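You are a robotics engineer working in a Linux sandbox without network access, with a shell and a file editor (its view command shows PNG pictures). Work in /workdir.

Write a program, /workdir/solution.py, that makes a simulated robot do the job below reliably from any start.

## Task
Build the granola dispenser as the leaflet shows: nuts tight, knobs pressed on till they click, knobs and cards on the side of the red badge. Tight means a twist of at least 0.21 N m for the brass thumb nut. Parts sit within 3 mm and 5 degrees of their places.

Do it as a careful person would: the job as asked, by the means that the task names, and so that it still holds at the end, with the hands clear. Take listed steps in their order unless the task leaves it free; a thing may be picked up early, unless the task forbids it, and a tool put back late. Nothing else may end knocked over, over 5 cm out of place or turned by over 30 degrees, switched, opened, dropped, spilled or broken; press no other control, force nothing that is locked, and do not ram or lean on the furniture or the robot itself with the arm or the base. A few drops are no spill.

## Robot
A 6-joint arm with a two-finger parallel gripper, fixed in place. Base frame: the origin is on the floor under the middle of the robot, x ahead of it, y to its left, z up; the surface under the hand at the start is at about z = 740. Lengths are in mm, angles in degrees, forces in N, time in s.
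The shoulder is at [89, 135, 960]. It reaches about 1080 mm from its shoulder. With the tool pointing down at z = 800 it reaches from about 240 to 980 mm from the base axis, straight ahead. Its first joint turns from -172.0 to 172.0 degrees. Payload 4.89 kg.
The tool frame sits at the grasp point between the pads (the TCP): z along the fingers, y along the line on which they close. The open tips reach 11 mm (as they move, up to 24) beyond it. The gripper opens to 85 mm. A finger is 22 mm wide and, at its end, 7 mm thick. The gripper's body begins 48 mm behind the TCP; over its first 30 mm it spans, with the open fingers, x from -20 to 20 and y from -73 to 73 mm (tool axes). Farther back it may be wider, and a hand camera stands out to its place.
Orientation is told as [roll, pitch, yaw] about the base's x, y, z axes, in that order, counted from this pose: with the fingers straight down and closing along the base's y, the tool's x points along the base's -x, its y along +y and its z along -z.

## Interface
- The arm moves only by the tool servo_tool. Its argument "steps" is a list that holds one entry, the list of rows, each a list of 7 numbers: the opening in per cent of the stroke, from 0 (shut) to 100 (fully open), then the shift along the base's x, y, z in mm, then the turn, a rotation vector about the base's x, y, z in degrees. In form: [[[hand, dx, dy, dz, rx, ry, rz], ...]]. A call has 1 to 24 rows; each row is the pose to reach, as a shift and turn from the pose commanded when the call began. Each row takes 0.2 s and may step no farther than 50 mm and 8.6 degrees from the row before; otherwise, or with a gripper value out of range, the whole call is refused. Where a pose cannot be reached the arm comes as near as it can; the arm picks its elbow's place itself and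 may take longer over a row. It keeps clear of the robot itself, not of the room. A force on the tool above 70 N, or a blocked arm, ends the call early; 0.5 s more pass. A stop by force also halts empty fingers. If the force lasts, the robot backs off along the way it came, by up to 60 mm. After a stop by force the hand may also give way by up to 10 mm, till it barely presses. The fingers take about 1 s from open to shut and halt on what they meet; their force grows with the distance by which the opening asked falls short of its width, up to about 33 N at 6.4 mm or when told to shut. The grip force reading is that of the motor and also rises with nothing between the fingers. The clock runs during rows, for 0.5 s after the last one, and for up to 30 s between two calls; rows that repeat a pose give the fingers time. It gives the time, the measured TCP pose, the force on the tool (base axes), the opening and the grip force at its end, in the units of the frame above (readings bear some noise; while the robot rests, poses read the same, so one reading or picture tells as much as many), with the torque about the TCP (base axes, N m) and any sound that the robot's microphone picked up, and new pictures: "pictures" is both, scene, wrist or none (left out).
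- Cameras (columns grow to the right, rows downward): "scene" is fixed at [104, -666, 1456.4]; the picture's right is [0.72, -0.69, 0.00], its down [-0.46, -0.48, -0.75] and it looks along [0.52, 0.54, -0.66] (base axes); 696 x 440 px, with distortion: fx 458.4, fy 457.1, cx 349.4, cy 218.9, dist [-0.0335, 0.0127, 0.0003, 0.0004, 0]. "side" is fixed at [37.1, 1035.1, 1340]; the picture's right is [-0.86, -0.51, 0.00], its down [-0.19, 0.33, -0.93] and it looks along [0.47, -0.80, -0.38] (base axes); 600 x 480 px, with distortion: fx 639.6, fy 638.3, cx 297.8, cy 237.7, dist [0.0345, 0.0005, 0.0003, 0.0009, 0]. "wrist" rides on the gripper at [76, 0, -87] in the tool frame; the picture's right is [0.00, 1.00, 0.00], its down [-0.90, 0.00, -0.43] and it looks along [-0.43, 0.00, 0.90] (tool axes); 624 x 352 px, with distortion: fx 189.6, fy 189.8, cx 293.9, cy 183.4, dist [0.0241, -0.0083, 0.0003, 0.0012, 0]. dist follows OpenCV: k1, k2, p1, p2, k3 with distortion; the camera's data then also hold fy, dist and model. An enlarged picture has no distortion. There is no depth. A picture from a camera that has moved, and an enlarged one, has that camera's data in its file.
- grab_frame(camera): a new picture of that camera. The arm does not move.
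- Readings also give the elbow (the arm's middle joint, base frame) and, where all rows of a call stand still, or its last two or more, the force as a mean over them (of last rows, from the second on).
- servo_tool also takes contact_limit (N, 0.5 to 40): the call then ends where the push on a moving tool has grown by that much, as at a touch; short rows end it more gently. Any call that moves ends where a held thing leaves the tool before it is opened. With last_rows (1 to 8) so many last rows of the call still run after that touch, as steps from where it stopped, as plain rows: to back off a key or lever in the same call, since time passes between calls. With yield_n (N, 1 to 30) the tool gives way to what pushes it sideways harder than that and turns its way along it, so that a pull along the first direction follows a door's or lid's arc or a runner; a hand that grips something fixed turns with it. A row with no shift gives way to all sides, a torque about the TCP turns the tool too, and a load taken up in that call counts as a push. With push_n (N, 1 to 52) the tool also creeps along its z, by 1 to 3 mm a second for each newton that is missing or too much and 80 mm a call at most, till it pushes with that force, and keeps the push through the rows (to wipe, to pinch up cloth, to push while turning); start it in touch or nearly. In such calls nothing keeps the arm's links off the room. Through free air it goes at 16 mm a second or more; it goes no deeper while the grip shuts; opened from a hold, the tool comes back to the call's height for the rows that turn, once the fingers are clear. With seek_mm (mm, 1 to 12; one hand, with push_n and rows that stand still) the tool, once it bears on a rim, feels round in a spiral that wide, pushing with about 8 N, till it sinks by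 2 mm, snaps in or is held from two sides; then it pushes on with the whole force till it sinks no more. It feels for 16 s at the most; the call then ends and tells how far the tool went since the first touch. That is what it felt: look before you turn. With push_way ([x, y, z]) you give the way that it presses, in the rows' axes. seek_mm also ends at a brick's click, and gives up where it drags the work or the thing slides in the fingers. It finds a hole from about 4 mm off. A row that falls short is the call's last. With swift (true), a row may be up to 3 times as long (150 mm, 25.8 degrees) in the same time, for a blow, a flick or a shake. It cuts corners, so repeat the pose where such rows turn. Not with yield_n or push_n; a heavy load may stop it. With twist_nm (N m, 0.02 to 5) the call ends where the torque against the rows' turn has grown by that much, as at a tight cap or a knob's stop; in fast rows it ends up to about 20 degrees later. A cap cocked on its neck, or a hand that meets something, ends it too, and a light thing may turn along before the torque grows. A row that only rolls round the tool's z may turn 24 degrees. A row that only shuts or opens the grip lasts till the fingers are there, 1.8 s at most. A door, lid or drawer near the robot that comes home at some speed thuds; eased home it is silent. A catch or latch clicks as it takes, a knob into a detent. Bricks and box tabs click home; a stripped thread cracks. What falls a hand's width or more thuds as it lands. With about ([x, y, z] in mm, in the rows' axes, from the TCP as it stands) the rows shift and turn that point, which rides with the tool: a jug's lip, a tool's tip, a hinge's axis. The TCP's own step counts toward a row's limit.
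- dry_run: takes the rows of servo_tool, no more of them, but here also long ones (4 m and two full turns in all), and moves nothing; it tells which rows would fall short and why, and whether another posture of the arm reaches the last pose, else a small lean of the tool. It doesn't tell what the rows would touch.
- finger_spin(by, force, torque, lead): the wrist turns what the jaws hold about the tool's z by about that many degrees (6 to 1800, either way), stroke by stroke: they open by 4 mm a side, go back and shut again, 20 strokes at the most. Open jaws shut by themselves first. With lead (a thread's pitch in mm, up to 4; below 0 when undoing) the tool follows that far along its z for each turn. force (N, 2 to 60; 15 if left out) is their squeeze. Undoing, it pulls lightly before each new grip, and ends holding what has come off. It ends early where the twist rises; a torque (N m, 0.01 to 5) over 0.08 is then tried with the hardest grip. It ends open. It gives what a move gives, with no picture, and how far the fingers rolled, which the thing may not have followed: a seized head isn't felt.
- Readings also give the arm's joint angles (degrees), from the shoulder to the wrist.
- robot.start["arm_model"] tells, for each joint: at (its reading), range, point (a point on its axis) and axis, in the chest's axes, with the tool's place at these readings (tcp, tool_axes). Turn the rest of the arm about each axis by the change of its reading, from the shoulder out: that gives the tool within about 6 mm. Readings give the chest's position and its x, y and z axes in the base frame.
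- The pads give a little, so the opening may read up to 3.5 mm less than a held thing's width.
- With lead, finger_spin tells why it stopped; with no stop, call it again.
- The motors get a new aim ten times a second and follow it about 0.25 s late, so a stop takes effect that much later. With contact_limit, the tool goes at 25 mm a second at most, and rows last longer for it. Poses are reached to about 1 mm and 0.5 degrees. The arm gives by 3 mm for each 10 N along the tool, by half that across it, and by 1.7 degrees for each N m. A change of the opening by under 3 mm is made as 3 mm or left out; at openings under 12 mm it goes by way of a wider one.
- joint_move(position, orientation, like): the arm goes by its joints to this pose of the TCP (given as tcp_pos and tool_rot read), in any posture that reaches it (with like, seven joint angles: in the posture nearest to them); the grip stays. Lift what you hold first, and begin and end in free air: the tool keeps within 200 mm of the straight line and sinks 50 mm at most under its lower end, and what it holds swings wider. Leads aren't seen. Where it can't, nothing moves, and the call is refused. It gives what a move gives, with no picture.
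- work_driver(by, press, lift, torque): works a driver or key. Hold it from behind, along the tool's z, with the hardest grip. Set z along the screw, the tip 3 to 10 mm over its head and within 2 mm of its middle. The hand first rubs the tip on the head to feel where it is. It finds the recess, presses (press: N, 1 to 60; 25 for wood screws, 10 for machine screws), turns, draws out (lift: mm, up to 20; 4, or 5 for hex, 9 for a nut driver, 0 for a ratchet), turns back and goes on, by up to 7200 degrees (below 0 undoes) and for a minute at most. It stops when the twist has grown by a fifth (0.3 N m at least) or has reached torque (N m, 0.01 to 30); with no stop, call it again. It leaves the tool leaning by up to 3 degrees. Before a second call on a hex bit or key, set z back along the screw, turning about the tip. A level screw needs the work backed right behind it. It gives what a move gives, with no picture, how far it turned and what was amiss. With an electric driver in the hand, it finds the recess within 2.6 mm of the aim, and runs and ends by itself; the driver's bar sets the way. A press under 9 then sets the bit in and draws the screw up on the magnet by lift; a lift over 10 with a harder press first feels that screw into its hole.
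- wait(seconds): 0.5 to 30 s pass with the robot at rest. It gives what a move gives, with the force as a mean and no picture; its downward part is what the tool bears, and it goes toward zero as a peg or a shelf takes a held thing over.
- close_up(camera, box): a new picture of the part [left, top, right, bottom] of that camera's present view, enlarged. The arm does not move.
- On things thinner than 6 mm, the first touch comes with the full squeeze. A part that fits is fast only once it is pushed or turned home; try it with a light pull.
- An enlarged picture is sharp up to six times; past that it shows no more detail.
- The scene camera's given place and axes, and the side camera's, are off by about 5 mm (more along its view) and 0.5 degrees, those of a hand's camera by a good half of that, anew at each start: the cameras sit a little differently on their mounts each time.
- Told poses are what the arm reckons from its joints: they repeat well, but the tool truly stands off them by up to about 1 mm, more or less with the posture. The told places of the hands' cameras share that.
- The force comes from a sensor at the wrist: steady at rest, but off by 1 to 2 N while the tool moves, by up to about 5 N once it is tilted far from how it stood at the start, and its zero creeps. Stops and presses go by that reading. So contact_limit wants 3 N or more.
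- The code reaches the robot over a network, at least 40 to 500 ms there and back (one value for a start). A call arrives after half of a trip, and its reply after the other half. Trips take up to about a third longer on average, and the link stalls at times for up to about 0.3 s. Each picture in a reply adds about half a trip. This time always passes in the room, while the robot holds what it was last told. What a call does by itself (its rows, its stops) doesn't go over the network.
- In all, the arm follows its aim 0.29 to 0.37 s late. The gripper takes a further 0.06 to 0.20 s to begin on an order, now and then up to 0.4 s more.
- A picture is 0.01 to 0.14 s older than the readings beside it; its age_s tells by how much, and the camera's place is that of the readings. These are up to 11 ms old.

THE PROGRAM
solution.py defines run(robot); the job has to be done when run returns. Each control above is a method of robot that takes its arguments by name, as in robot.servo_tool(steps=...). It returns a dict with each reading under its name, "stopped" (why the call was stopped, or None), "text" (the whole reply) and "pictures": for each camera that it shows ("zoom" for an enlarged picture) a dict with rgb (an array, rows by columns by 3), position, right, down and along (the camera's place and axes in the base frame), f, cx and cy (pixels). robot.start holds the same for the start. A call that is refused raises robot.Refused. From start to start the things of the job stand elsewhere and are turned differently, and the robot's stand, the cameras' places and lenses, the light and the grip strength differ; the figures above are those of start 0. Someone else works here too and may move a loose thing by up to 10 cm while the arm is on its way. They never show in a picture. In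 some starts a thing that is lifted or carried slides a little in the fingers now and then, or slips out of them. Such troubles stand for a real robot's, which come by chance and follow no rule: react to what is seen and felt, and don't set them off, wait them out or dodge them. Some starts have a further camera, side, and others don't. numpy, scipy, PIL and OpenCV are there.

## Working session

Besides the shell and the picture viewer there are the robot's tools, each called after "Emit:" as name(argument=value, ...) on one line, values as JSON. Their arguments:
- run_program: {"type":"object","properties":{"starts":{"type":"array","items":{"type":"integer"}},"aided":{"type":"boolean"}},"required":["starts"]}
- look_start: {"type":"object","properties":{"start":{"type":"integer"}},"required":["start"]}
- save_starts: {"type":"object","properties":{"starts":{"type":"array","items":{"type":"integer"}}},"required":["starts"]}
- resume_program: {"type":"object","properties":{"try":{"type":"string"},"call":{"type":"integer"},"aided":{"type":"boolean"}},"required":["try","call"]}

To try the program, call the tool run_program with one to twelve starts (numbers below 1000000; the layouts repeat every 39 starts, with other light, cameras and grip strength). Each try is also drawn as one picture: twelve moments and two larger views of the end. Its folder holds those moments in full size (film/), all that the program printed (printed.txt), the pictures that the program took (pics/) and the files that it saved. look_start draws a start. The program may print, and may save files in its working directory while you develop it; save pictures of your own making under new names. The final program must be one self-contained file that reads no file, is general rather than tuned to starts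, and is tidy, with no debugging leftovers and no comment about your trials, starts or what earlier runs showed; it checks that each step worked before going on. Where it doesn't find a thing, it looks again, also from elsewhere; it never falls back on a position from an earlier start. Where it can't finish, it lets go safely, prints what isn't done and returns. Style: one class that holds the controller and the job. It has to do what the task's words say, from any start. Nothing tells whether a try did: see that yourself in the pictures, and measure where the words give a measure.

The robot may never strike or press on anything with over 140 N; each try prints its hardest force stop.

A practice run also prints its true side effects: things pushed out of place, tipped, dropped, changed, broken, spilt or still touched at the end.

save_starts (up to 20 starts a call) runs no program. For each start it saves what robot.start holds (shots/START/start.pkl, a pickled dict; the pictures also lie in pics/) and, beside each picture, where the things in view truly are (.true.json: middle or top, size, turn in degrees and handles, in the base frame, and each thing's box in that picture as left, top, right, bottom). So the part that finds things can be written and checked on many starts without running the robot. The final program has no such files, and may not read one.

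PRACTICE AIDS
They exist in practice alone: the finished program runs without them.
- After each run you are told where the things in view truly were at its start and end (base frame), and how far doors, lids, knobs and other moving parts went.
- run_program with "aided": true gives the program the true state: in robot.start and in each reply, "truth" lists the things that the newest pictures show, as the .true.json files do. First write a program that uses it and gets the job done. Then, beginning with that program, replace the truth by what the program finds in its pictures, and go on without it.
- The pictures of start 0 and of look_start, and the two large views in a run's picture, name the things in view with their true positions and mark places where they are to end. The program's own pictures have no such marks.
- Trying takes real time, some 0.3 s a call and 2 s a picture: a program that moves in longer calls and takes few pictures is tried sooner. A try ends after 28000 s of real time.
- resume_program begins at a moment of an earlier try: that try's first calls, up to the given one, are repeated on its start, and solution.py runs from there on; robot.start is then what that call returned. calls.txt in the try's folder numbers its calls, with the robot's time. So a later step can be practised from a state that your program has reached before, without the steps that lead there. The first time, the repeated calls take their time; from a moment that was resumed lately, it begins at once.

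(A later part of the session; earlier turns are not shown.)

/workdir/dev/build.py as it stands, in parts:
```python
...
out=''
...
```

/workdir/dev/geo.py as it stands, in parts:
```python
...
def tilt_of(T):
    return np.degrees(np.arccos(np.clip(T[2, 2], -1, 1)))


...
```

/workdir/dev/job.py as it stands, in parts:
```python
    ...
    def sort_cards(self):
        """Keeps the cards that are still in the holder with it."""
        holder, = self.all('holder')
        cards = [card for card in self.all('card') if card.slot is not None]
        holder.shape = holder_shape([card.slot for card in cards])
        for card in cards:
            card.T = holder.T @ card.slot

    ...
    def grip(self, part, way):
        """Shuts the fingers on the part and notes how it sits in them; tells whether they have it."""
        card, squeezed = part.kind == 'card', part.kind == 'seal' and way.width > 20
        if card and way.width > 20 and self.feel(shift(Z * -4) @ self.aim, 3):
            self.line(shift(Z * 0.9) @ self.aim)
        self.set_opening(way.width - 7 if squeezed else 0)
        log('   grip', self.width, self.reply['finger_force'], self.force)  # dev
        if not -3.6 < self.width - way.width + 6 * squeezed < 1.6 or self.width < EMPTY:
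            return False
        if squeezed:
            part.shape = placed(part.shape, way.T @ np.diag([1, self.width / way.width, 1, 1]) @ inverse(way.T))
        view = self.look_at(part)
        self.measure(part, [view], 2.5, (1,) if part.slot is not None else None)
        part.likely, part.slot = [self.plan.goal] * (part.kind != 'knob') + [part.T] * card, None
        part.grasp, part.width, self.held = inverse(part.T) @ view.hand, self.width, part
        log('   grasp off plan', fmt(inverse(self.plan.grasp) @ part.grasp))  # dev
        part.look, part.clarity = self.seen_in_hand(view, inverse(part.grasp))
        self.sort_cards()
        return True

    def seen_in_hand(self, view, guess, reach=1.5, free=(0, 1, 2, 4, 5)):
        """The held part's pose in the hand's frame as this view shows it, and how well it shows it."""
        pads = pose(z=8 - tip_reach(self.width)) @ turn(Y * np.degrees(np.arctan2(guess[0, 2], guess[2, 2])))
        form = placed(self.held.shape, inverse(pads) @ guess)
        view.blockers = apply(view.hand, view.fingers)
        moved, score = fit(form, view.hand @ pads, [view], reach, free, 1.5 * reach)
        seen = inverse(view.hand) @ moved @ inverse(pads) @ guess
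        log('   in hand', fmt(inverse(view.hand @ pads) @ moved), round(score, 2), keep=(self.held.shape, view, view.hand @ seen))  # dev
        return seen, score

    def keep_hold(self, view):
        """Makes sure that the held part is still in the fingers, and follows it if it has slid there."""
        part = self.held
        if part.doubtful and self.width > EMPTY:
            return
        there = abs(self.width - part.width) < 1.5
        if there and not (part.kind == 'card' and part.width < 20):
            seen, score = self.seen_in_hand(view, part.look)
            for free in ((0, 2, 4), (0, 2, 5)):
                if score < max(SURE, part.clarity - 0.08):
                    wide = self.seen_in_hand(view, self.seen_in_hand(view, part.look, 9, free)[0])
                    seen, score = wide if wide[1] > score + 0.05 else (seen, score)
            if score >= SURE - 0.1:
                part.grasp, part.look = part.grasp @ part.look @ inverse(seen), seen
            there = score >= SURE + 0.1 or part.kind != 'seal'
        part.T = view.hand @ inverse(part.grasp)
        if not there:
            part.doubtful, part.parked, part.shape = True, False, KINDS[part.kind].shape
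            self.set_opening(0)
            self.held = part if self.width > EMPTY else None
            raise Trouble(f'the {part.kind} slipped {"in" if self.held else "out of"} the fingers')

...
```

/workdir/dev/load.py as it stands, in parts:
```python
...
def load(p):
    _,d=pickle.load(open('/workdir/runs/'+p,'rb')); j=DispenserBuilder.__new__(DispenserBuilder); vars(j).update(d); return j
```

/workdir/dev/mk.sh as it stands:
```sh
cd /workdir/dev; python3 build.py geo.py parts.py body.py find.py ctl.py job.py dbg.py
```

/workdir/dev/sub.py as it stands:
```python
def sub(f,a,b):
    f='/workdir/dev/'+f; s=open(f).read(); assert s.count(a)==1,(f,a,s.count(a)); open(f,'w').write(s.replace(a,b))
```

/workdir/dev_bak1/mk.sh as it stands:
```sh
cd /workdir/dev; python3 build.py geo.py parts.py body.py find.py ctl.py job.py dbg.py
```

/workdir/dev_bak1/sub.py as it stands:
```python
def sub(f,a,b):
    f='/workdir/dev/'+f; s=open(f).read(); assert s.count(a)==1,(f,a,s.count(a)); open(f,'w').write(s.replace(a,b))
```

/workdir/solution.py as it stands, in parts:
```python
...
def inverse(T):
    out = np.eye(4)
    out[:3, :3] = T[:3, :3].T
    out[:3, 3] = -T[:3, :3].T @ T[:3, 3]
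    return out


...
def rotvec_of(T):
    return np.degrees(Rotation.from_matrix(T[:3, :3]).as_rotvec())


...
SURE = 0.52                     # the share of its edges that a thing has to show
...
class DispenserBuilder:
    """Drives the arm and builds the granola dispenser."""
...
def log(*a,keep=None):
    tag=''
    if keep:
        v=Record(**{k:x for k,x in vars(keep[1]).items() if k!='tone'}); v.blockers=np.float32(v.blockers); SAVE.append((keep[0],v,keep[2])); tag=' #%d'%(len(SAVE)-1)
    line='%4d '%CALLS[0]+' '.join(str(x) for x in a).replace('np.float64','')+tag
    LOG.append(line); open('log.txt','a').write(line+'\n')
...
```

```bash
cd /workdir; sed -n '/^def view_of/,$p' dev/geo.py
```

```text
def view_of(picture):
    """A picture with its camera's pose and a tone-evened copy for finding edges."""
    told = np.eye(4)
    u, _, vt = np.linalg.svd(np.stack([picture['right'], picture['down'], picture['along']], 1))
    told[:3, :3], told[:3, 3] = u @ vt, picture['position']
    tone = cv2.GaussianBlur(16 * np.sqrt(picture['rgb'].astype(np.float32) + 6), (0, 0), 0.7)
    return Record(rgb=picture['rgb'], tone=tone, told=told, T=told, size=picture['rgb'].shape[1::-1],
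                  f=np.array([picture['f'], picture.get('fy', picture['f'])]),
                  c=np.array([picture['cx'], picture['cy']]), dist=picture.get('dist'),
                  blockers=np.zeros((0, 4, 3)), taken=None)


def project(view, points):
    """Pixels of points; those behind the camera or far off its axis get pixels outside the picture."""
    local = apply(inverse(view.T), points)
    xy = local[..., :2] / np.maximum(local[..., 2:], 1e-3)
    if view.dist is not None:
        k1, k2, p1, p2 = view.dist[:4]
        x, y = xy[..., 0], xy[..., 1]
        r2 = np.minimum(x * x + y * y, 4.5)
        k = 1 + k1 * r2 + k2 * r2 * r2
        xy = np.stack([x * k + 2 * p1 * np.clip(x * y, -3, 3) + p2 * (r2 + 2 * np.minimum(x * x, 4.5)),
                       y * k + 2 * p2 * np.clip(x * y, -3, 3) + p1 * (r2 + 2 * np.minimum(y * y, 4.5))], -1)
    return np.clip(xy * view.f + view.c, -1e4, 1e4)


def inside(view, pixels, border=2):
    return ((pixels >= border) & (pixels <= np.array(view.size) - 1 - border)).all(-1)


def sample(image, pixels):
    grid = np.asarray(pixels, np.float32).reshape(len(pixels), -1, 2)
    found = cv2.remap(image, grid, None, cv2.INTER_LINEAR, borderMode=cv2.BORDER_REPLICATE)
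    return found.reshape(pixels.shape[:-1] + image.shape[2:])


# ---------------------------------------------------------------- fitting a shape to pictures

def edge_evidence(s, T, view, reach, length=10.0):
    """For each visible piece of edge: where the picture shows edges across it, within reach (mm)."""
    back = inverse(T)
    pieces = apply(T, visible_pieces(s, apply(back, view.T[:3, 3]), apply(back, view.blockers), length))
    ends = project(view, pieces)
    span = np.linalg.norm(ends[:, 1] - ends[:, 0], axis=1)
    keep = inside(view, ends).all(1) & (span > 1.5)
    if view.taken is not None and len(ends):
        keep &= sample(view.taken, ends.mean(1)) == 0
    pieces, ends, span = pieces[keep], ends[keep], span[keep]
    if not len(pieces):
        return None
    middle = pieces.mean(1)
    across = unit(ends[:, 1] - ends[:, 0]) @ np.array([[0, 1], [-1, 0]])
    here = project(view, middle)
    gain = np.stack([((project(view, middle + 0.1 * e) - here) * across).sum(1) / 0.1 for e in (X, Y, Z)], 1)
    scale = np.linalg.norm(gain, axis=1)
    half = int(np.ceil(reach * np.median(scale) / 0.5)) + 4
    steps = np.arange(-half, half + 1) * 0.5
    count = int(np.clip(np.median(span) / 1.5, 4, 14))
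    along = ends[:, :1] + (ends[:, 1:] - ends[:, :1]) * ((np.arange(count) + 0.5) / count)[:, None]
    profile = sample(view.tone, along[:, :, None] + across[:, None, None] * steps[:, None]).mean(1)
    change = profile[:, 2:] - profile[:, :-2]
    grey = change.mean(2, keepdims=True)
    slope = np.sqrt(grey[..., 0] ** 2 + 3 * ((change - grey) ** 2).mean(2))
    before, at, after = slope[:, :-2], slope[:, 1:-1], slope[:, 2:]
    peak = np.where((at >= before) & (at > after), at, 0)
    place = steps[2:-2] + 0.25 * (before - after) / np.minimum(before - 2 * at + after, -1e-6)
    best = np.argsort(-peak, axis=1)[:, :int(4 + reach)]
    peak, place = np.take_along_axis(peak, best, 1), np.take_along_axis(place, best, 1)
    floor = 0.8 + 3 * np.percentile(slope, 25)
    strength = peak ** 2 / (peak ** 2 + floor ** 2 + 0.04 * peak[:, :1] ** 2)
    return Record(points=middle, normal=gain / scale[:, None], offset=np.where(peak > 0, place, 0) / scale[:, None],
                  strength=strength, weight=np.minimum(np.linalg.norm(pieces[:, 1] - pieces[:, 0], axis=1) / 8, 1) ** 0.5,
                  pixel=1 / scale)


def twist_rates(evidence, T):
    """How far each piece moves across itself for each mm and degree of a twist of the frame T."""
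    normal = evidence.normal @ T[:3, :3]
    return np.hstack([normal, np.radians(np.cross(apply(inverse(T), evidence.points), normal))])


def stacked(found):
    width = max(e.offset.shape[1] for e in found)
    wide = {key: np.vstack([np.pad(getattr(e, key), ((0, 0), (0, width - e.offset.shape[1]))) for e in found])
            for key in ('offset', 'strength')}
    return Record(**wide, **{key: np.concatenate([getattr(e, key) for e in found])
                             for key in ('points', 'normal', 'weight', 'pixel')})


def agreement(evidence, moved, blur):
    """How well each piece, moved across itself so far, lies on an edge, and that edge's offset."""
    width = np.hypot(blur, 0.6 * evidence.pixel)[:, None]
    match = evidence.strength * np.exp(-0.5 * ((evidence.offset - moved[..., None]) / width) ** 2)
    best = match.argmax(-1)
    return match.max(-1), evidence.offset[np.arange(len(width)), best]


def settle(evidence, rates, start, spread, blurs):
    """Weighted least squares on the nearest edges; spread is the expected size of each unknown."""
    x = np.array(start, float)
    for blur in blurs:
        for _ in range(4):
            match, offset = agreement(evidence, rates @ x, blur)
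            w = match * evidence.weight / (0.3 ** 2 + evidence.pixel ** 2)
            x = np.linalg.solve((rates.T * w) @ rates + np.diag(1 / np.square(spread)), (rates.T * w) @ offset)
    return x, np.average(agreement(evidence, rates @ x, 0.35)[0], weights=evidence.weight)


FLAT = (0, 1, 5)


def fit(s, T, views, reach=3.0, free=FLAT, swing=3.0):
    """The pose near T (within about reach mm and swing degrees, in the free ways) that suits the views best.

    Returns the pose and the share of the visible edges that the pictures bear out."""
    free, score = list(free), 0.0
    radius = np.linalg.norm(s.edges[..., :2], axis=-1).max()
    while True:
        limits = np.array([reach] * 3 + [swing] * 3)[free]
        scope = reach + (np.radians(swing) * radius * 0.7 if max(free) > 2 else 0)
        found = [e for e in (edge_evidence(s, T, v, 1.2 * scope + 0.5) for v in views) if e]
        if sum(len(e.points) for e in found) < 4:
            return T, 0.0
        evidence = stacked(found)
        rates = twist_rates(evidence, T)[:, free]
        last = reach <= 1.0
        count = {1: 81, 2: 13, 3: 7}.get(len(free), 5)
        blur = max(0.4, scope / max(5, count - 2))
        if last or len(free) > 4:
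            x, score = settle(evidence, rates, 0 * limits, limits * 3, (blur * 1.5, blur, 0.3 if last else blur / 2))
        else:
            grid = np.array(list(itertools.product(np.linspace(-1, 1, count), repeat=len(free)))) * limits
            totals = agreement(evidence, grid @ rates.T, blur)[0] @ evidence.weight
            x, score = max((settle(evidence, rates, grid[i], limits * 3, (blur, blur / 2, 0.3))
                            for i in np.argsort(-totals)[:6]), key=lambda result: result[1])
        twist = np.zeros(6)
        twist[free] = x
        T = twisted(T, twist)
        if last:
            return T, score
        reach, swing = (1.0, min(swing, np.degrees(1 / radius))) if reach <= 4 else (reach / 3, swing / 2.5)


def fit_lying(s, T, views, reach=3.0, free=FLAT, swing=3.0):
    """As fit, but in level axes through the shape's middle."""
    frame = shift(middle_of(s, T))
    moved, score = fit(placed(s, inverse(frame) @ T), frame, views, reach, free, swing)
    return moved @ inverse(frame) @ T, score


def proof(s, T, views):
    """How much of the shape's edge the views bear out in this pose, less a part of what they don't."""
    found = [e for e in (edge_evidence(s, T, view, 1.5) for view in views) if e]
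    return sum((agreement(e, np.zeros(len(e.points)), 0.35)[0] - 0.3) @ e.weight for e in found) / len(views)


def calibration(s, T, views):
    """Fits the shape's pose and the camera's place on the hand together; returns both."""
    correction = np.eye(4)
    for reach, blurs in ((9, (4, 3, 2)), (6, (3, 2, 1)), (3, (1, 0.6, 0.4)), (1.5, (0.5, 0.3)), (1.5, (0.4, 0.3))):
        for view in views:
            view.T = view.told @ correction
        found = [(e, view) for view in views for e in [edge_evidence(s, T, view, reach)] if e]
        rates = np.vstack([np.hstack([twist_rates(e, T), -twist_rates(e, view.T)]) for e, view in found])
        x, _ = settle(stacked([e for e, _ in found]), rates, np.zeros(12), (10, 10, 10, 1, 1, 5, 5, 5, 5, 1, 1, 1), blurs)
        T, correction = twisted(T, x[:6]), twisted(correction, x[6:])
    return T, correction
```

```bash
cd /workdir/dev; cp ../solution.py /tmp/sol_old.py; python3 - <<'E'
from sub import sub
sub('job.py','''    def keep_hold(self, view):
''','''    def follow_slide(self, view):
        """Notes where the held part has slid to if that suits the view clearly better; returns how well it is seen."""
        part = self.held
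        seen, score = part.look, self.seen_in_hand(view, part.look, 0.2, (1,))[1]
        for reach, free in ((0, ()), (9, (2,)), (9, (0, 2, 4)), (9, (0, 2, 5))):
            if not reach or score < max(SURE, part.clarity - 0.08):
                other, better = self.seen_in_hand(view, self.seen_in_hand(view, part.look, reach, free)[0] if reach else part.look)
                across = np.linalg.norm((inverse(part.look) @ other @ part.grasp)[:2, 3] - part.grasp[:2, 3])
                if better > score + 0.03 + 0.012 * across:
                    seen, score = other, better
        if score >= SURE - 0.1:
            part.grasp, part.look = part.grasp @ part.look @ inverse(seen), seen
        return score

    def keep_hold(self, view):
''')
sub('job.py','''            seen, score = self.seen_in_hand(view, part.look)
            for free in ((0, 2, 4), (0, 2, 5)):
                if score < max(SURE, part.clarity - 0.08):
                    wide = self.seen_in_hand(view, self.seen_in_hand(view, part.look, 9, free)[0])
                    seen, score = wide if wide[1] > score + 0.05 else (seen, score)
            if score >= SURE - 0.1:
                part.grasp, part.look = part.grasp @ part.look @ inverse(seen), seen
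            there = score >= SURE + 0.1 or part.kind != 'seal'
''','''            there = self.follow_slide(view) >= SURE + 0.1 or part.kind != 'seal'
''')
E
sh mk.sh; cat sh2.py | head -20
cat > ih3.py <<'E'
import sys,glob,re,pickle,importlib.util,numpy as np
from multiprocessing import Pool
sys.path.insert(0,'/workdir')
import solution as S
S.log=lambda *a,**k:0
np.set_printoptions(precision=1,suppress=True,linewidth=170)
def do(d):
    SAVE=pickle.load(open(d+'/save.pkl','rb')); out=[]; kind=None
    j=S.DispenserBuilder.__new__(S.DispenserBuilder); last=None; n=0
    for l in open(d+'/log.txt'):
        m=re.search(r'TAKE (\w+)',l)
        if m: kind=m.group(1);first=True;n=0
        m=re.search(r' grip ([\d.]+)',l)
        if m: j.width=float(m.group(1))
        m=re.search(r'^ *(\d+) +in hand .* ([\d.]+) #(\d+)',l)
        if m and m.group(1)!=last:
            last=m.group(1); sh,v,T=SAVE[int(m.group(3))]; n+=1
            v.tone=S.cv2.GaussianBlur(16*np.sqrt(v.rgb.astype(np.float32)+6),(0,0),0.7)
            if first:
                look=S.inverse(v.hand)@T
                j.held=S.Record(kind=kind,shape=sh,look=look,clarity=float(m.group(2)),grasp=S.inverse(look)); first=False
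            elif n<=3:
                g=j.held.grasp; sc=j.follow_slide(v); D=j.held.grasp@S.inverse(g)
                dv=g[:3,3]-j.held.grasp[:3,3]; r=S.rotvec_of(D)
                if abs(dv).max()>0.8 or abs(r).max()>2.5 or sc<0.45: out.append('%s %s %d #%s %s %s %.2f/%.2f'%(d.split('/')[-1].replace('_start','s'),kind,n,m.group(3),dv,r,sc,j.held.clarity))
    return out
if __name__=='__main__':
    ds=[d for r in sys.argv[1:] for d in sorted(glob.glob('/workdir/runs/%s_*'%r))]
    for o in Pool(8).map(do,ds):
        for l in o: print(re.sub(' +',' ',l))
E
nproc; time python3 ih3.py 037 042 043 2>&1 | tail -50
```

```text
import sys,pickle,glob
from body import *; from draw import *; from mont import mont
ims=[];lab=[]
for a in sys.argv[3:]:
    d,idx=a.split(':'); S=pickle.load(open(glob.glob('/workdir/runs/%s/save.pkl'%d.replace('s','_start'))[0],'rb'))
    for i in eval('['+idx+']'): ims.append(overlay(S[i][1],[(S[i][0],S[i][2])])); lab.append('%s #%d'%(d,i))
mont(ims,int(sys.argv[1]),labels=lab,scale=float(sys.argv[2]))
2
037s10 hopper 2 #152 [0. 0. 0.] [0. 0. 0.] 0.42/0.54
037s12 chute 2 #52 [-0.1 0. -6.6] [0.2 0. 0.1] 0.70/0.82
037s12 wheel 3 #94 [-0.1 -0.4 1.3] [ 2.9 -0. 0.2] 0.74/0.74
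037s12 knob 2 #101 [ 1.3 -0.1 -1. ] [-0. -1.9 -0. ] 0.76/0.92
037s12 seal 2 #126 [0. 0. 0.] [0. 0. 0.] 0.37/0.87
037s12 seal 2 #147 [ 0.1 -0. -3.3] [ 0. 0.4 -0.1] 0.87/0.88
037s16 housing 2 #56 [-0.1 -0.2 -4.3] [-0.7 0. 0.1] 0.73/0.76
037s16 seal 2 #134 [-0.1 -0.9 -0.3] [ 0.1 -0. 0.3] 0.78/0.82
037s8 nut 2 #22 [ 0.5 -0.1 -5.5] [-0. 0.1 0. ] 0.83/0.89
037s8 hopper 3 #141 [-0.1 -0.2 -3. ] [-0.4 -0. -0. ] 0.58/0.65
042s39 nut 2 #29 [ 1. -0. -0.3] [ 0. -2.7 0. ] 0.91/0.82
042s41 chute 3 #57 [-0.6 0.3 0.8] [-0. -0.4 -0. ] 0.77/0.70
042s41 hopper 2 #150 [-0.5 0.3 -1. ] [-0.1 0. -0.2] 0.50/0.57
042s42 bridge 3 #16 [-0.2 -0. -5.5] [0. 0.3 0.1] 0.80/0.82
042s42 chute 2 #53 [ 0.1 0.4 -2.9] [ 1.6 0. -0.3] 0.57/0.76
042s42 chute 3 #59 [-0.1 0.2 0.8] [ 0.7 0. -0. ] 0.81/0.76
042s42 wheel 2 #89 [0.1 1. 0.2] [2. 0. 0.3] 0.69/0.74
042s43 nut 2 #39 [0.8 0.5 0.2] [ 1.7 -3. -0. ] 0.91/0.82
042s44 nut 2 #22 [-0.2 -0.4 -0.9] [-2.3 2.3 0. ] 0.84/0.91
042s50 nut 2 #34 [ 1.1 -0.1 -0.2] [-0. -3. 0.] 0.90/0.85
042s50 knob 2 #100 [ 1.3 -0.7 -0.7] [0.1 0.2 0. ] 0.82/0.88
042s50 knob 2 #109 [-0.2 -1.8 1.3] [-0.2 -0. 0. ] 0.87/0.82
042s50 knob 3 #110 [ 0.1 1.6 -1.1] [0.4 0. 0. ] 0.82/0.82
042s58 nut 2 #38 [ 1.2 -0.7 -0.7] [-1.2 -2.1 0. ] 0.86/0.82
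042s58 knob 2 #108 [ 2.5 0.5 -1.2] [-0.1 0.5 0.1] 0.83/0.74
042s58 hopper 3 #164 [ 0. 0. -0.] [0. 0. 0.] 0.44/0.56
043s41 chute 3 #58 [-0.6 0.3 0.8] [-0. -0.5 0.1] 0.76/0.70
043s41 wheel 2 #81 [ 0. -0.9 0.7] [-1.5 -0. 0.5] 0.70/0.67
043s48 knob 2 #118 [0.8 0.3 1.3] [ 0.9 -1.7 -0. ] 0.77/0.67
043s56 housing 3 #78 [ 0. 0.1 -4.4] [ 0.2 -0. 0. ] 0.81/0.78
043s56 seal 2 #125 [-0. -0.1 -2.5] [-0. 0. -0.1] 0.86/0.90
043s84 wheel 2 #85 [ 0. -4.1 2.7] [-4.2 -0. 0.3] 0.69/0.60
043s85 nut 2 #22 [ 0.6 -0.1 -1.1] [0. 0.4 0. ] 0.82/0.89
043s85 nut 2 #29 [ 0.5 -0. -1.1] [0. 0.9 0. ] 0.93/0.89
043s85 chute 2 #53 [-0.1 -0.6 -1. ] [-0.1 0. 0.2] 0.52/0.74
043s85 chute 3 #59 [0.1 0.5 0.9] [ 0.1 -0. -0.1] 0.83/0.74
043s85 wheel 2 #82 [ 0. -0.9 0.9] [-0.9 0. 0.7] 0.72/0.67
043s85 wheel 2 #90 [ 0.1 -0.3 1.4] [ 0.6 0. -1.2] 0.70/0.68
043s91 nut 2 #27 [ 0.2 0.1 -4.6] [-1.1 1.9 0.1] 0.80/0.84
043s91 nut 3 #29 [-1.2 -0.8 1.6] [-0.3 0.6 -0.1] 0.82/0.84
043s91 nut 2 #34 [ 1.1 0.3 -0.8] [ 0.4 -1.5 0. ] 0.84/0.81
043s91 nut 3 #36 [-0.8 -0.2 0.7] [-0.3 1.2 -0. ] 0.85/0.81
043s91 chute 2 #41 [-0.1 -0.3 -0.8] [-0.2 0. 0.4] 0.53/0.72
043s91 chute 3 #47 [0.2 0.3 0.8] [ 0.3 -0. -0.4] 0.82/0.72
043s91 chute 2 #53 [-0.2 -0.7 -1.3] [ 0.3 -0. 0.1] 0.51/0.79
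043s91 chute 3 #59 [0.2 0.7 1.4] [-0.3 0. -0.1] 0.79/0.79
043s91 housing 2 #73 [ 0.8 0.1 -9.8] [ 0. 0.1 -0.2] 0.70/0.81
043s91 wheel 2 #94 [ 0.1 -3.9 3.2] [-2.1 -0. 0. ] 0.57/0.56
043s94 seal 2 #135 [-0.1 0.8 -1.1] [ 2.4 -0. -0.1] 0.85/0.82
043s97 nut 2 #29 [-0.1 -0.1 1.1] [-1.3 -2.3 0. ] 0.91/0.82
real	0m18.290s
user	0m30.614s
sys	0m4.199s
```

```bash
cd /workdir/dev; python3 - <<'E'
from sub import sub
sub('job.py','reach=1.5, free=(0, 1, 2, 4, 5)):','reach=1.5, free=(1, 2, 4, 5)):')
sub('ih3.py','''                look=S.inverse(v.hand)@T
                j.held=S.Record(kind=kind,shape=sh,look=look,clarity=float(m.group(2)),grasp=S.inverse(look)); first=False''','''                g=S.inverse(SAVE[int(m.group(3))-1][2])@v.hand
                j.held=S.Record(kind=kind,shape=sh,grasp=g); first=False
                j.held.look,j.held.clarity=j.seen_in_hand(v,S.inverse(g))''')
E
sh mk.sh;  time python3 ih3.py 037 042 043 2>&1 | tail -50
```

```text
037s10 hopper 2 #152 [0. 0. 0.] [0. 0. 0.] 0.42/0.54
037s12 chute 2 #52 [-0.1 0.1 -6.6] [ 0.2 0. -0. ] 0.71/0.80
037s12 knob 2 #101 [ 1. -0.1 0. ] [-0. 0.5 0.1] 0.74/0.90
037s12 seal 2 #126 [0. 0. 0.] [0. 0. 0.] 0.35/0.87
037s12 seal 2 #142 [-0.7 -0.1 2.5] [-3.6 -0. -0.2] 0.79/0.53
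037s12 seal 2 #147 [-0. -0. -3.] [-0. 0.1 -0.1] 0.87/0.88
037s16 housing 2 #56 [-0.1 0. -4.4] [-0.3 -0. 0.1] 0.72/0.73
037s8 nut 2 #22 [-0.1 -0. -4.8] [ 0. -0.3 0.2] 0.82/0.89
037s8 hopper 3 #141 [-0.1 -0.1 -3.1] [-0.4 -0. 0. ] 0.55/0.64
042s42 bridge 3 #16 [-0.1 -0. -5.4] [0. 0.3 0.1] 0.80/0.81
042s42 chute 2 #53 [ 0.1 0.4 -2.9] [ 1.7 0. -0.3] 0.56/0.75
042s42 chute 3 #59 [-0.1 0.1 0.8] [ 0.7 0. -0. ] 0.81/0.75
042s42 wheel 2 #89 [0.1 0.6 0.8] [ 2.6 -0. -0.1] 0.66/0.68
042s50 nut 2 #34 [ 0.9 -0.1 0.2] [-0. -3.2 0.3] 0.90/0.85
042s50 knob 2 #100 [ 2. -1.1 -1.1] [ 0.2 0.4 -0. ] 0.83/0.86
042s57 wheel 2 #72 [ 0. -1.3 1.2] [-0.5 -0. 0.7] 0.69/0.71
042s58 hopper 3 #164 [ 0. 0. -0.] [ 0. -0. -0.] 0.44/0.54
043s56 housing 3 #78 [ 0. 0. -4.5] [ 0.1 -0. 0.1] 0.77/0.78
043s56 seal 2 #125 [-0. 0.1 -2.5] [ 0.3 -0. -0.1] 0.83/0.90
043s56 hopper 2 #140 [-0. 0. 0.] [0. 0. 0.] 0.43/0.50
043s56 hopper 3 #146 [-0.8 -0. 0.6] [-0.1 0. -0.2] 0.50/0.50
043s84 wheel 2 #77 [ 0.2 -2.3 2.8] [0.9 0. 0.7] 0.70/0.69
043s85 wheel 2 #82 [ 0. -0.8 -0.2] [-2.8 -0. 1. ] 0.63/0.64
043s91 nut 2 #27 [-0.6 -0.3 -3.3] [-0.7 1.4 1.6] 0.78/0.84
043s91 housing 2 #65 [ 0.7 -0. 0.8] [0. 0.3 0.1] 0.71/0.69
043s91 housing 2 #73 [ 1.3 0. -9.3] [-0. 0.2 -0.2] 0.70/0.76
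043s91 wheel 2 #86 [ 0.2 -0.9 -0.7] [-3.3 -0.1 -0.3] 0.53/0.60
043s94 wheel 2 #85 [ 0. -0.8 -0.2] [-2.7 -0. 0.6] 0.61/0.69
043s94 seal 2 #135 [-0.3 0.4 -1.2] [ 2.5 0.1 -0.4] 0.70/0.76
043s97 knob 2 #107 [ 0.2 -2.1 -1.5] [ 0.8 -0. 0. ] 0.78/0.75
real	0m24.588s
user	0m45.643s
sys	0m2.352s
```

```bash
cd /workdir/dev; python3 - <<'E'
from sub import sub
sub('job.py','''reach=1.5, free=(1, 2, 4, 5)):
        """The held part's pose in the hand's frame as this view shows it, and how well it shows it."""
''','''reach=1.5, free=(0, 1, 2, 4, 5)):
        """The held part's pose in the hand's frame as this view shows it, and how well it shows it."""
        free = [way for way in free if way or self.held.kind in ('knob', 'card')]       # the others can only slide down
''')
sub('job.py','''        for reach, free in ((0, ()), (9, (2,)), (9, (0, 2, 4)), (9, (0, 2, 5))):
            if not reach or score < max(SURE, part.clarity - 0.08):
                other, better = self.seen_in_hand(view, self.seen_in_hand(view, part.look, reach, free)[0] if reach else part.look)
''','''        for free in (None, (0, 2, 4), (0, 2, 5)):
            if not free or score < max(SURE, part.clarity - 0.08):
                other, better = self.seen_in_hand(view, self.seen_in_hand(view, part.look, 9, free)[0] if free else part.look)
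''')
E
sh mk.sh;  time python3 ih3.py 037 042 043 2>&1 | tail -50
```

```text
037s10 hopper 2 #152 [0. 0. 0.] [0. 0. 0.] 0.42/0.54
037s12 chute 2 #52 [-0.1 0.1 -6.5] [0.2 0. 0. ] 0.70/0.80
037s12 knob 2 #101 [ 1.3 -0.1 -0.9] [-0. -2.1 -0. ] 0.76/0.90
037s12 seal 2 #126 [0. 0. 0.] [0. 0. 0.] 0.35/0.87
037s12 seal 2 #142 [-0.7 -0.1 2.5] [-3.6 -0. -0.2] 0.79/0.53
037s12 seal 2 #147 [-0. -0. -3.] [-0. 0.1 -0.1] 0.87/0.88
037s16 housing 2 #56 [-0.1 0. -4.4] [-0.3 -0. 0.1] 0.72/0.73
037s8 nut 2 #22 [-0.1 -0. -4.9] [ 0. -0.3 0.2] 0.82/0.89
037s8 hopper 3 #141 [-0.1 -0.1 -3.1] [-0.4 -0. 0. ] 0.55/0.64
042s42 bridge 3 #16 [-0.1 -0. -5.4] [0. 0.3 0.1] 0.80/0.81
042s42 chute 2 #53 [ 0.1 0.4 -2.9] [ 1.7 0. -0.3] 0.56/0.75
042s42 chute 3 #59 [-0.1 0.1 0.8] [ 0.7 0. -0. ] 0.81/0.75
042s42 wheel 2 #89 [0.1 0.6 0.8] [ 2.6 -0. -0.1] 0.66/0.68
042s50 nut 2 #34 [ 0.9 -0.1 0.2] [-0. -3.2 0.3] 0.90/0.85
042s50 knob 2 #100 [ 1.3 -0.7 -0.7] [0.1 0.2 0. ] 0.82/0.88
042s50 knob 2 #109 [-0.2 -1.8 1.2] [-0.2 -0. 0. ] 0.87/0.82
042s50 knob 3 #110 [ 0.1 1.7 -1.1] [0.4 0. 0. ] 0.82/0.82
042s58 knob 2 #108 [ 2.5 0.5 -1.2] [-0.1 0.5 0.1] 0.83/0.74
042s58 hopper 3 #164 [ 0. 0. -0.] [ 0. -0. -0.] 0.44/0.54
043s48 knob 2 #118 [0.8 0.3 1.3] [ 0.9 -1.7 -0. ] 0.77/0.67
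043s56 housing 3 #78 [ 0. 0. -4.5] [ 0.1 -0. 0.1] 0.77/0.78
043s56 seal 2 #125 [-0. 0.1 -2.5] [ 0.3 -0. -0.1] 0.83/0.90
043s56 hopper 2 #140 [-0. 0. 0.] [0. 0. 0.] 0.43/0.50
043s56 hopper 3 #146 [-0.8 -0. 0.6] [-0.1 0. -0.2] 0.50/0.50
043s84 wheel 3 #78 [0.2 0.7 0.4] [ 2.6 0.2 -1.7] 0.65/0.69
043s85 wheel 2 #82 [ 0. -0.8 -0.2] [-2.8 -0. 1. ] 0.63/0.64
043s91 nut 2 #27 [-0.6 -0.3 -3.3] [-0.7 1.4 1.6] 0.78/0.84
043s91 housing 2 #73 [ -2.9 0. -10.9] [ 0. 7.6 -0. ] 0.49/0.76
043s91 wheel 2 #86 [ 0.2 -0.9 -0.7] [-3.3 -0.1 -0.3] 0.53/0.60
043s94 wheel 2 #85 [ 0. -0.8 -0.2] [-2.7 -0. 0.6] 0.61/0.69
043s94 seal 2 #135 [-0.3 0.4 -1.2] [ 2.5 0.1 -0.4] 0.70/0.76
real	0m21.972s
user	0m39.413s
sys	0m3.435s
```

```bash
cd /workdir/dev; python3 - <<'E'
from sub import sub
sub('job.py','''if way or self.held.kind in ('knob', 'card')]       # the others can only slide down''','''if way or self.held.kind != 'wheel']      # too little of it shows to tell its distance''')
E
sh mk.sh; python3 ih3.py 037 042 043 2>&1 | grep -v 'nut\|chute\|knob' | tail -50; grep -n -A45 'checkpoint seal -1' ../runs/043_start94/log.txt | grep -v 'stop touch' | cut -c1-140 | sed 's/  */ /g'
```

```text
037s10 hopper 2 #152 [0. 0. 0.] [0. 0. 0.] 0.42/0.54
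037s12 seal 2 #126 [0. 0. 0.] [0. 0. 0.] 0.33/0.87
037s12 seal 2 #142 [-0.7 0.2 3.4] [-4.7 -0. -0.2] 0.91/0.59
037s12 seal 2 #147 [ 0.1 -0. -3.3] [ 0. 0.4 -0.1] 0.87/0.88
037s16 housing 2 #56 [-0.1 -0.2 -4.2] [-0.7 0. 0.1] 0.73/0.76
037s16 seal 2 #134 [-0.1 -0.9 -0.3] [ 0.1 -0. 0. ] 0.77/0.81
037s8 hopper 3 #141 [-0.1 -0.2 -3. ] [-0.4 -0. -0. ] 0.58/0.65
042s41 hopper 2 #150 [-0.5 0.3 -1. ] [-0.1 0. -0.2] 0.50/0.57
042s42 bridge 3 #16 [-0.2 -0. -5.5] [0. 0.3 0.1] 0.80/0.82
042s42 wheel 2 #89 [0.1 0.6 0.8] [ 2.6 -0. -0.1] 0.66/0.68
042s58 hopper 3 #164 [ 0. 0. -0.] [-0. 0. 0.] 0.44/0.56
043s56 housing 3 #78 [ 0. 0.1 -4.4] [ 0.2 -0. 0. ] 0.81/0.78
043s56 seal 2 #125 [-0. -0.1 -2.5] [-0. -0. -0.1] 0.86/0.90
043s84 wheel 3 #78 [0.2 0.7 0.4] [ 2.6 0.2 -1.7] 0.65/0.69
043s85 wheel 2 #82 [ 0. -0.8 -0.2] [-2.8 -0. 1. ] 0.63/0.64
043s91 housing 2 #73 [ 0.8 0.1 -9.8] [-0. 0.1 -0.2] 0.70/0.81
043s91 wheel 2 #86 [ 0.2 -0.9 -0.7] [-3.3 -0.1 -0.3] 0.53/0.60
043s94 wheel 2 #85 [ 0. -0.8 -0.2] [-2.7 -0. 0.6] 0.61/0.69
043s94 seal 2 #135 [-0.1 0.8 -1.1] [ 2.4 0.1 -0.1] 0.85/0.82
217: 400 checkpoint seal -1
218- 406 measure housing moved [ 0. -0.34 0. ] r[ 0. 0. -0.12] 0.48 #122
219- 406 TAKE seal [791.11 351.63 739.55] r[ 0. 0. 83.38] lean 0 -> 0 to tilt 0 [896.32 3.65] cost 0.6 width 58 t 1125.4
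220- 408 measure seal moved [-0.6 -0.05 0. ] r[ 0. 0. -0.88] 0.92 #123
221- 411 measure seal moved [0.55 0.39 0. ] r[ 0. 0. -0.01] 0.9 #124
222- 414 grip 51.6 2.7 [ 0.2 -0.1 1.3]
223- 415 measure seal moved [0.33 0.32 0. ] r[ 0. 0. -0.22] 0.87 #125
224- 415 grasp off plan [ 0.5 -0.02 0.78] r[0.04 0.21 0.17]
225- 415 in hand [-0.12 -0. 0.17] r[-0. -0.3 0.01] 0.89 #126
226- 419 in hand [ 0.04 -0. -0.13] r[-0. -0.02 0.04] 0.88 #127
227- 422 in hand [-0.04 0.02 0.1 ] r[ 0. -0.05 -0.01] 0.9 #128
229- 424 short [ 0.02 -0.61 -0.02] [-0.8 -0. 0.6]
230- 428 measure seal moved [0.1 1.01 0. ] r[0. 0. 0.17] 0.85 #129
231- 428 checkpoint seal 1
232- 434 measure housing moved [0.3 0.45 0. ] r[0. 0. 0.04] 0.49 #130
233- 434 TAKE seal [ 877.23 -579.87 739.55] r[0. 0. 6.35] lean 45 -> 45 to tilt 0 [ 897.6 -100.27] cost 26.1 width 58 t 1177.9
234- 436 measure seal moved [ 0.57 -0.05 0. ] r[0. 0. 0.02] 0.88 #131
235- 439 measure seal moved [-0.67 -1.01 0. ] r[ 0. 0. -0.58] 0.66 #132
236- 442 grip 51.6 2.2 [-1.4 -2.5 1.1]
237- 443 measure seal moved [ 0.31 -1.09 0. ] r[ 0. 0. -1.84] 0.63 #133
238- 443 grasp off plan [-0.37 -0.23 0.08] r[1.25 0.06 1.42]
239- 443 in hand [-2.75 0.12 0.65] r[-0. -0.18 2. ] 0.82 #134
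240- 448 in hand [-0.41 -0.07 -0.71] r[-0.01 -2.41 0.14] 0.85 #135
241- 451 in hand [0.24 0.06 0.11] r[-0. -0.05 -0.19] 0.85 #136
243- 453 short [-0.25 0.22 1.85] [-0.9 0.6 -0.4]
244- 457 measure seal moved [-1.27 0.49 0. ] r[ 0. 0. -0.28] 0.43 #137
245- 457 TROUBLE the seal is not seen in its place
246- 457 look for seal [ 897.6 -100.27 908.75] r[ -0. -0. -90.22]
247- 477 sighting seal 30 range(161, 189, 4) [ 895.1 -100.79 921.21] tilt 7 share 0.81 colour 0.97 merit 11.3
248- 477 sighting seal 30 range(161, 189, 4) [ 886.1 -119.47 939.74] tilt 102 share 0.33 colour 0.39 merit 0.9
249- 477 sighting seal 30 range(161, 189, 4) [ 919.08 -100.34 929.26] tilt 76 share 0.30 colour 0.62 merit 0.2
250- 477 confirm seal 4 [ 893.77 -100.8 913.36] r[ 5.63 5.56 91.6 ] #138
251- 483 measure housing moved [-3.22 -0.62 0. ] r[0. 0. 0.43] 0.39 #139
252- 483 TAKE seal [ 893.77 -100.8 913.36] r[ 5.63 5.56 91.6 ] lean 8 -> 15 to tilt 0 [ 897.6 -100.27] cost 8.2 width 58 t 1269.2
253- 485 measure seal moved [-0.09 -0.24 0. ] r[-0. -0. -0.13] 0.9 #140
254- 488 measure seal moved [-0.03 0.31 0. ] r[-0. -0. 0.01] 0.83 #141
255- 491 grip 51.6 2.3 [ 0.6 -0.1 1.8]
256- 492 measure seal moved [0.09 0.17 0. ] r[-0. 0. -0.16] 0.86 #142
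257- 492 grasp off plan [ 0.2 -0.08 0.39] r[ 0.18 -0.32 0.1 ]
258- 492 in hand [ 0.2 -0. -0.17] r[ 0. -0.7 -0.04] 0.93 #143
259- 496 in hand [ 0.3 -0.05 -0.29] r[ 0. -0.13 -0.03] 0.88 #144
260- 499 in hand [-0.09 0.05 0.1 ] r[-0. 0.01 0.07] 0.93 #145
261- 501 stop stopped in row 5: the held thing left the tool; the commanded pose is now the measured one [ 0.8 -0.1 0.4]
262- 503 in hand [-0.42 0.02 0.99] r[-0. 0.46 -0.07] 0.94 #146
```

```bash
cd /workdir/dev; cat > ih4.py <<'E'
import sys,glob,re,pickle,numpy as np
from multiprocessing import Pool
sys.path.insert(0,'/workdir')
import solution as S
S.log=lambda *a,**k:0
np.set_printoptions(precision=1,suppress=True,linewidth=170)
def do(d):
    SAVE=pickle.load(open(d+'/save.pkl','rb')); out=[]; kind=None; first=False
    j=S.DispenserBuilder.__new__(S.DispenserBuilder); L=open(d+'/log.txt').readlines()
    for i,l in enumerate(L):
        m=re.search(r'TAKE (\w+).* lean (\d+)',l)
        if m: kind=m.group(1);first=True;lean=m.group(2)
        m=re.search(r' grip ([\d.]+)',l)
        if m: j.width=float(m.group(1))
        m=re.search(r'^ *(\d+) +in hand .* ([\d.]+) #(\d+)',l)
        if m and first:
            first=False; sh,v,T=SAVE[int(m.group(3))]
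            v.tone=S.cv2.GaussianBlur(16*np.sqrt(v.rgb.astype(np.float32)+6),(0,0),0.7)
            g=S.inverse(SAVE[int(m.group(3))-1][2])@v.hand
            j.held=S.Record(kind=kind,shape=sh,grasp=g)
            look,cl=j.seen_in_hand(v,S.inverse(g)); still=j.seen_in_hand(v,S.inverse(g),0.2,(1,))[1]
            D=g@look; nxt=''
            for x in L[i+1:]:
                if 'TAKE' in x or 'checkpoint' in x: break
                if ' short ' in x: nxt+='s'
                if 'TROUBLE' in x: nxt+='T'
                if 'measure '+kind in x: nxt+=re.search(r'\[.*?\]',x).group(0)
            if cl>still+0.08 and kind!='card': out.append('%s %s lean%s #%s %s %s %.2f>%.2f %s'%(d.split('/')[-1].replace('_start','s'),kind,lean,m.group(3),D[:3,3],S.rotvec_of(D),still,cl,nxt[:40]))
    return out
if __name__=='__main__':
    ds=[d for r in sys.argv[1:] for d in sorted(glob.glob('/workdir/runs/%s_*'%r))]
    for o in Pool(2).map(do,ds):
        for l in o: print(re.sub(' +',' ',l))
E
python3 ih4.py 037 042 043 | tail -50
```

```text
042s58 housing lean0 #76 [0. 0.3 0.7] [-0.1 0. 0.2] 0.65>0.74 s[-0.17 -0.21 0. ]
042s58 wheel lean0 #84 [-0. -0.4 -0.4] [-1.4 0. -0.1] 0.64>0.72 s[-0.62 -0.33 0. ]
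042s58 wheel lean0 #92 [0. 0. 0.2] [ 0. -0. 0.] 0.63>0.72 s[-0.36 -1.02 0. ]
042s58 knob lean0 #115 [ 0. -0.1 0.3] [-1.1 0. -0. ] 0.75>0.84 s
042s58 hopper lean0 #141 [0.4 0.4 0.8] [0.1 0. 0.2] 0.52>0.60 s[-0.68 0.68 0. ]
042s58 hopper lean0 #157 [0.3 0.2 0.7] [-0. -0.1 0.1] 0.48>0.56 s[-0.57 -0.94 0. ]
043s41 catcher lean0 #5 [-0.1 -0. 0.3] [ 0. -0.2 -0. ] 0.80>0.89 s[-0.18 0.24 0. ]
043s41 bridge lean0 #18 [-0. 0. -0.1] [ 0. -0. 0.] 0.67>0.82 s[ 0.17 -0.09 0. ]
043s41 nut lean0 #25 [-0.5 -0. 0.1] [ 0. 2.5 -0. ] 0.79>0.90 s
043s41 nut lean0 #32 [-0.7 0.1 0.3] [-0. 2.8 0. ] 0.79>0.90 s
043s48 bridge lean0 #19 [0. 0. 0.] [-0. -0.2 0. ] 0.65>0.82 s[-0.71 0.3 0. ]
043s48 nut lean0 #26 [-0.8 0. 0.3] [0. 2.5 0. ] 0.77>0.89 s
043s48 nut lean0 #33 [-0.5 -0.1 0.1] [-0.6 2.3 0. ] 0.77>0.88 s
043s48 knob lean0 #124 [ 0. -1.3 -1. ] [-0.1 0. 0. ] 0.72>0.83 s
043s48 hopper lean0 #146 [-0.3 -0.3 0.5] [-0.1 -0. 0. ] 0.50>0.59 s[0.15 0.17 0. ]
043s56 bridge lean0 #18 [0. 0. 0.] [-0. -0.3 -0. ] 0.56>0.75 s[0.6 0.6 0. ]
043s56 nut lean15 #32 [-0.5 0.8 0.4] [1.6 0.9 0. ] 0.79>0.88 
043s56 nut lean0 #37 [-0.7 0.7 0.6] [1.9 1.9 0. ] 0.78>0.89 s
043s84 catcher lean0 #5 [ 0.1 -0. 0.2] [-0. -0.3 -0. ] 0.73>0.82 s[0.1 0.26 0. ]
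043s84 bridge lean0 #14 [0.1 0. 0.3] [ 0. 0.1 -0. ] 0.58>0.80 s[-0.04 0.07 0. ]
043s84 nut lean0 #21 [-0.8 0. 0.5] [0. 2.7 0. ] 0.79>0.90 s
043s84 nut lean0 #28 [-0.9 -0.3 0.5] [-0.7 2.4 0. ] 0.78>0.89 s
043s84 housing lean0 #67 [-0. 0.4 1. ] [-0.1 -0. -0.1] 0.62>0.75 s[-0.11 -0.01 0. ]
043s84 wheel lean0 #76 [-1.7 0.7 1.9] [2.5 0.1 2. ] 0.58>0.69 s[-0.77 1.05 0. ]
043s85 catcher lean0 #5 [ 0.1 -0. -0.2] [ 0. -0.3 -0. ] 0.67>0.78 s[0.08 0.07 0. ]
043s85 bridge lean0 #14 [-0. 0. 0.1] [-0. 0.2 -0. ] 0.48>0.76 s[0.9 0.24 0. ]
043s85 nut lean0 #21 [-0.7 -0.1 0.2] [ 0. 2.8 -0. ] 0.75>0.89 s
043s85 nut lean0 #28 [-0.8 0. 0.3] [0. 2.8 0. ] 0.74>0.89 s
043s85 housing lean35 #72 [-0.4 0. -0.5] [-0. -0.2 0. ] 0.60>0.74 s[ 1.58 -0.28 0. ]
043s85 wheel lean0 #81 [0.5 0.9 2.4] [ 3. -0.1 -0.7] 0.55>0.64 s[-0.33 0.52 0. ]
043s91 catcher lean0 #5 [ 0.1 0. -0.3] [-0. -0.2 -0. ] 0.61>0.71 s[0.42 0.12 0. ]
043s91 bridge lean0 #19 [-0. 0. 0.] [ 0. 0. -0.] 0.47>0.74 s[0.51 0.51 0. ]
043s91 nut lean0 #26 [-0.8 -0.4 0.6] [-1.3 2.2 0. ] 0.72>0.84 s
043s91 housing lean0 #64 [ 0.3 -0. 0.9] [0. 0.3 0.1] 0.59>0.74 s[ 0.28 -0.69 0. ]
043s91 housing lean0 #72 [ 0.3 -0. 0.8] [0. 0.2 0.1] 0.68>0.81 s[-0.25 -0.42 0. ]
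043s91 seal lean0 #151 [-0.4 0. 0.6] [-0. -0.1 -0. ] 0.80>0.88 s[0.13 0.13 0. ]
043s91 hopper lean0 #186 [ 0.2 -0.1 0.6] [ 0.1 -0. -0. ] 0.50>0.59 s[-1.18 0.22 0. ]
043s94 bridge lean0 #14 [0.1 0. 0.4] [ 0. 0.2 -0. ] 0.67>0.83 s[0.23 0.36 0. ]
043s94 nut lean0 #21 [-0.4 0. -0. ] [-0. 2.5 -0. ] 0.78>0.89 s
043s94 nut lean0 #28 [-0.6 -0.2 0.4] [-0.6 2.3 0. ] 0.79>0.88 s
043s94 housing lean0 #63 [0.2 0. 0.6] [0. 0.3 0. ] 0.76>0.86 s[0.43 0.43 0. ]
043s94 seal lean45 #134 [-0.1 2.7 0.6] [-0.2 -0. 2. ] 0.62>0.82 s[-1.27 0.49 0. ]T
043s94 seal lean8 #143 [ 0. -0.4 -0.2] [-0.7 -0. -0. ] 0.84>0.93 s[0.36 0.91 0. ]
043s94 hopper lean15 #159 [ 0.3 -0.2 0.8] [ 0.1 -0. -0.2] 0.55>0.63 s[-0.68 1.15 0. ]
043s94 lid lean45 #192 [0.2 1.1 0.4] [0. 0. 0.5] 0.64>0.73 sssssssss[-0.24 0.68 0. ]
043s97 bridge lean0 #14 [ 0. -0. 0.] [-0. -0.1 -0. ] 0.59>0.77 sssss[1.07 1.78 0. ]
043s97 nut lean0 #21 [-0.4 0.6 0.4] [ 2.4 1.4 -0. ] 0.77>0.87 s
043s97 nut lean0 #33 [-0.7 0.4 0.4] [1.4 2.4 0. ] 0.77>0.88 s
043s97 housing lean15 #60 [ 0.5 -0.1 0.5] [-0. 0.1 -0.1] 0.74>0.85 s[-0.27 -0.41 0. ]
043s97 knob lean0 #106 [ 0.1 -2. -1.2] [-0.6 0. -0. ] 0.71>0.85 s
```

```bash
cd /workdir/dev; python3 - <<'E'
from sub import sub
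sub('job.py','self.seen_in_hand(view, part.look, 0.2, (1,))[1]','self.seen_in_hand(view, part.look, free=(1, 5))[1]')
sub('job.py','''inverse(part.grasp))
        self.sort_cards()
        return True
''','''inverse(part.grasp))
        if tilt_of(view.hand) > 20 and part.clarity > 0.7 and part.kind in ('chute', 'housing', 'seal', 'lid'):
            part.grasp = inverse(part.look)         # a slanting view depends too much on the table's height
        self.sort_cards()
        return True
''')
E
sh mk.sh; python3 ih3.py 037 042 043 2>&1 | grep -v 'nut\|chute\|knob' | tail -50; python3 - <<'E'
import glob,re,collections,numpy as np
D=collections.defaultdict(list)
for r in ('037','042','043'):
  for f in glob.glob('/workdir/runs/%s_*/log.txt'%r):
    kind=None;z=None
    for l in open(f):
        m=re.search(r'TAKE (\w+)',l)
        if m: kind=m.group(1); z=None
        m=re.search(r' short \[(.*?)\]',l)
        if m: z=float(m.group(1).split()[2])
        if z is not None and ('checkpoint' in l or 'TROUBLE' in l): D[kind,'T' if 'not seen' in l else 'ok' if 'checkpoint' in l else 'x'].append(z); z=None
for k in sorted(D):
    if k[1]!='x': print(k,len(D[k]),np.round(sorted(D[k])[-6:],1))
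E
```

```text
037s10 hopper 2 #152 [-0. -0. -0.] [ 0. 0. -0.] 0.43/0.54
037s10 lid 3 #194 [0.2 1.9 0.5] [ 0.1 -0. -0.1] 0.56/0.70
037s12 seal 2 #126 [0. 0. 0.] [0. 0. 0.] 0.32/0.87
037s12 seal 2 #142 [-0.7 0.2 3.4] [-4.7 -0. -0.2] 0.91/0.59
037s12 seal 2 #147 [ 0.1 -0. -3.3] [ 0. 0.4 -0.1] 0.87/0.88
037s16 housing 2 #56 [-0.1 -0.2 -4.2] [-0.7 0. 0.1] 0.73/0.76
037s16 lid 3 #192 [0.1 1.5 0.1] [ 0. -0. 0.3] 0.59/0.72
037s8 hopper 3 #141 [-0.2 -0.3 -3.3] [-0.4 -0. -0.1] 0.57/0.65
042s42 bridge 3 #16 [-0.3 -0. -5.3] [0. 0.1 0.1] 0.80/0.82
042s42 wheel 2 #89 [0.1 0.6 0.8] [ 2.6 -0. -0.1] 0.66/0.68
043s48 wheel 2 #82 [-0. -0.8 -0.3] [-2.7 -0. 0.9] 0.65/0.66
043s56 housing 3 #78 [-0. 0.2 -4.3] [ 0.1 -0. 0. ] 0.81/0.78
043s56 seal 2 #125 [-0. -0.1 -2.5] [-0. -0. -0.1] 0.86/0.90
043s91 housing 2 #73 [ 0.8 0.1 -9.8] [-0. 0.1 -0.2] 0.70/0.81
043s94 seal 2 #135 [-0.1 0.8 -1.1] [ 2.4 0.1 -0.1] 0.85/0.82
('bridge', 'ok') 25 [0.1 0.1 0.1 0.2 0.2 0.3]
('card', 'ok') 48 [1.1 1.1 1.1 1.2 1.3 3. ]
('catcher', 'ok') 25 [0.  0.1 0.2 0.4 0.4 2.8]
('chute', 'ok') 50 [0.7 0.8 0.8 0.8 1.  1. ]
('hopper', 'ok') 48 [1.1 1.2 1.2 1.3 1.6 3. ]
('housing', 'ok') 50 [0.9 1.  1.  1.1 1.2 1.6]
('knob', 'ok') 48 [-1.9 -1.8 -1.4 -1.2 -1.1 -0.3]
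('lid', 'ok') 23 [1.2 1.2 1.3 1.3 1.4 1.5]
('nut', 'ok') 50 [0.2 0.2 0.2 0.3 0.4 0.5]
('seal', 'T') 2 [1.8 2.4]
('seal', 'ok') 48 [0.9 1.  1.2 1.2 1.3 2. ]
('wheel', 'ok') 50 [1.7 1.8 1.9 2.  2.8 3.4]
```

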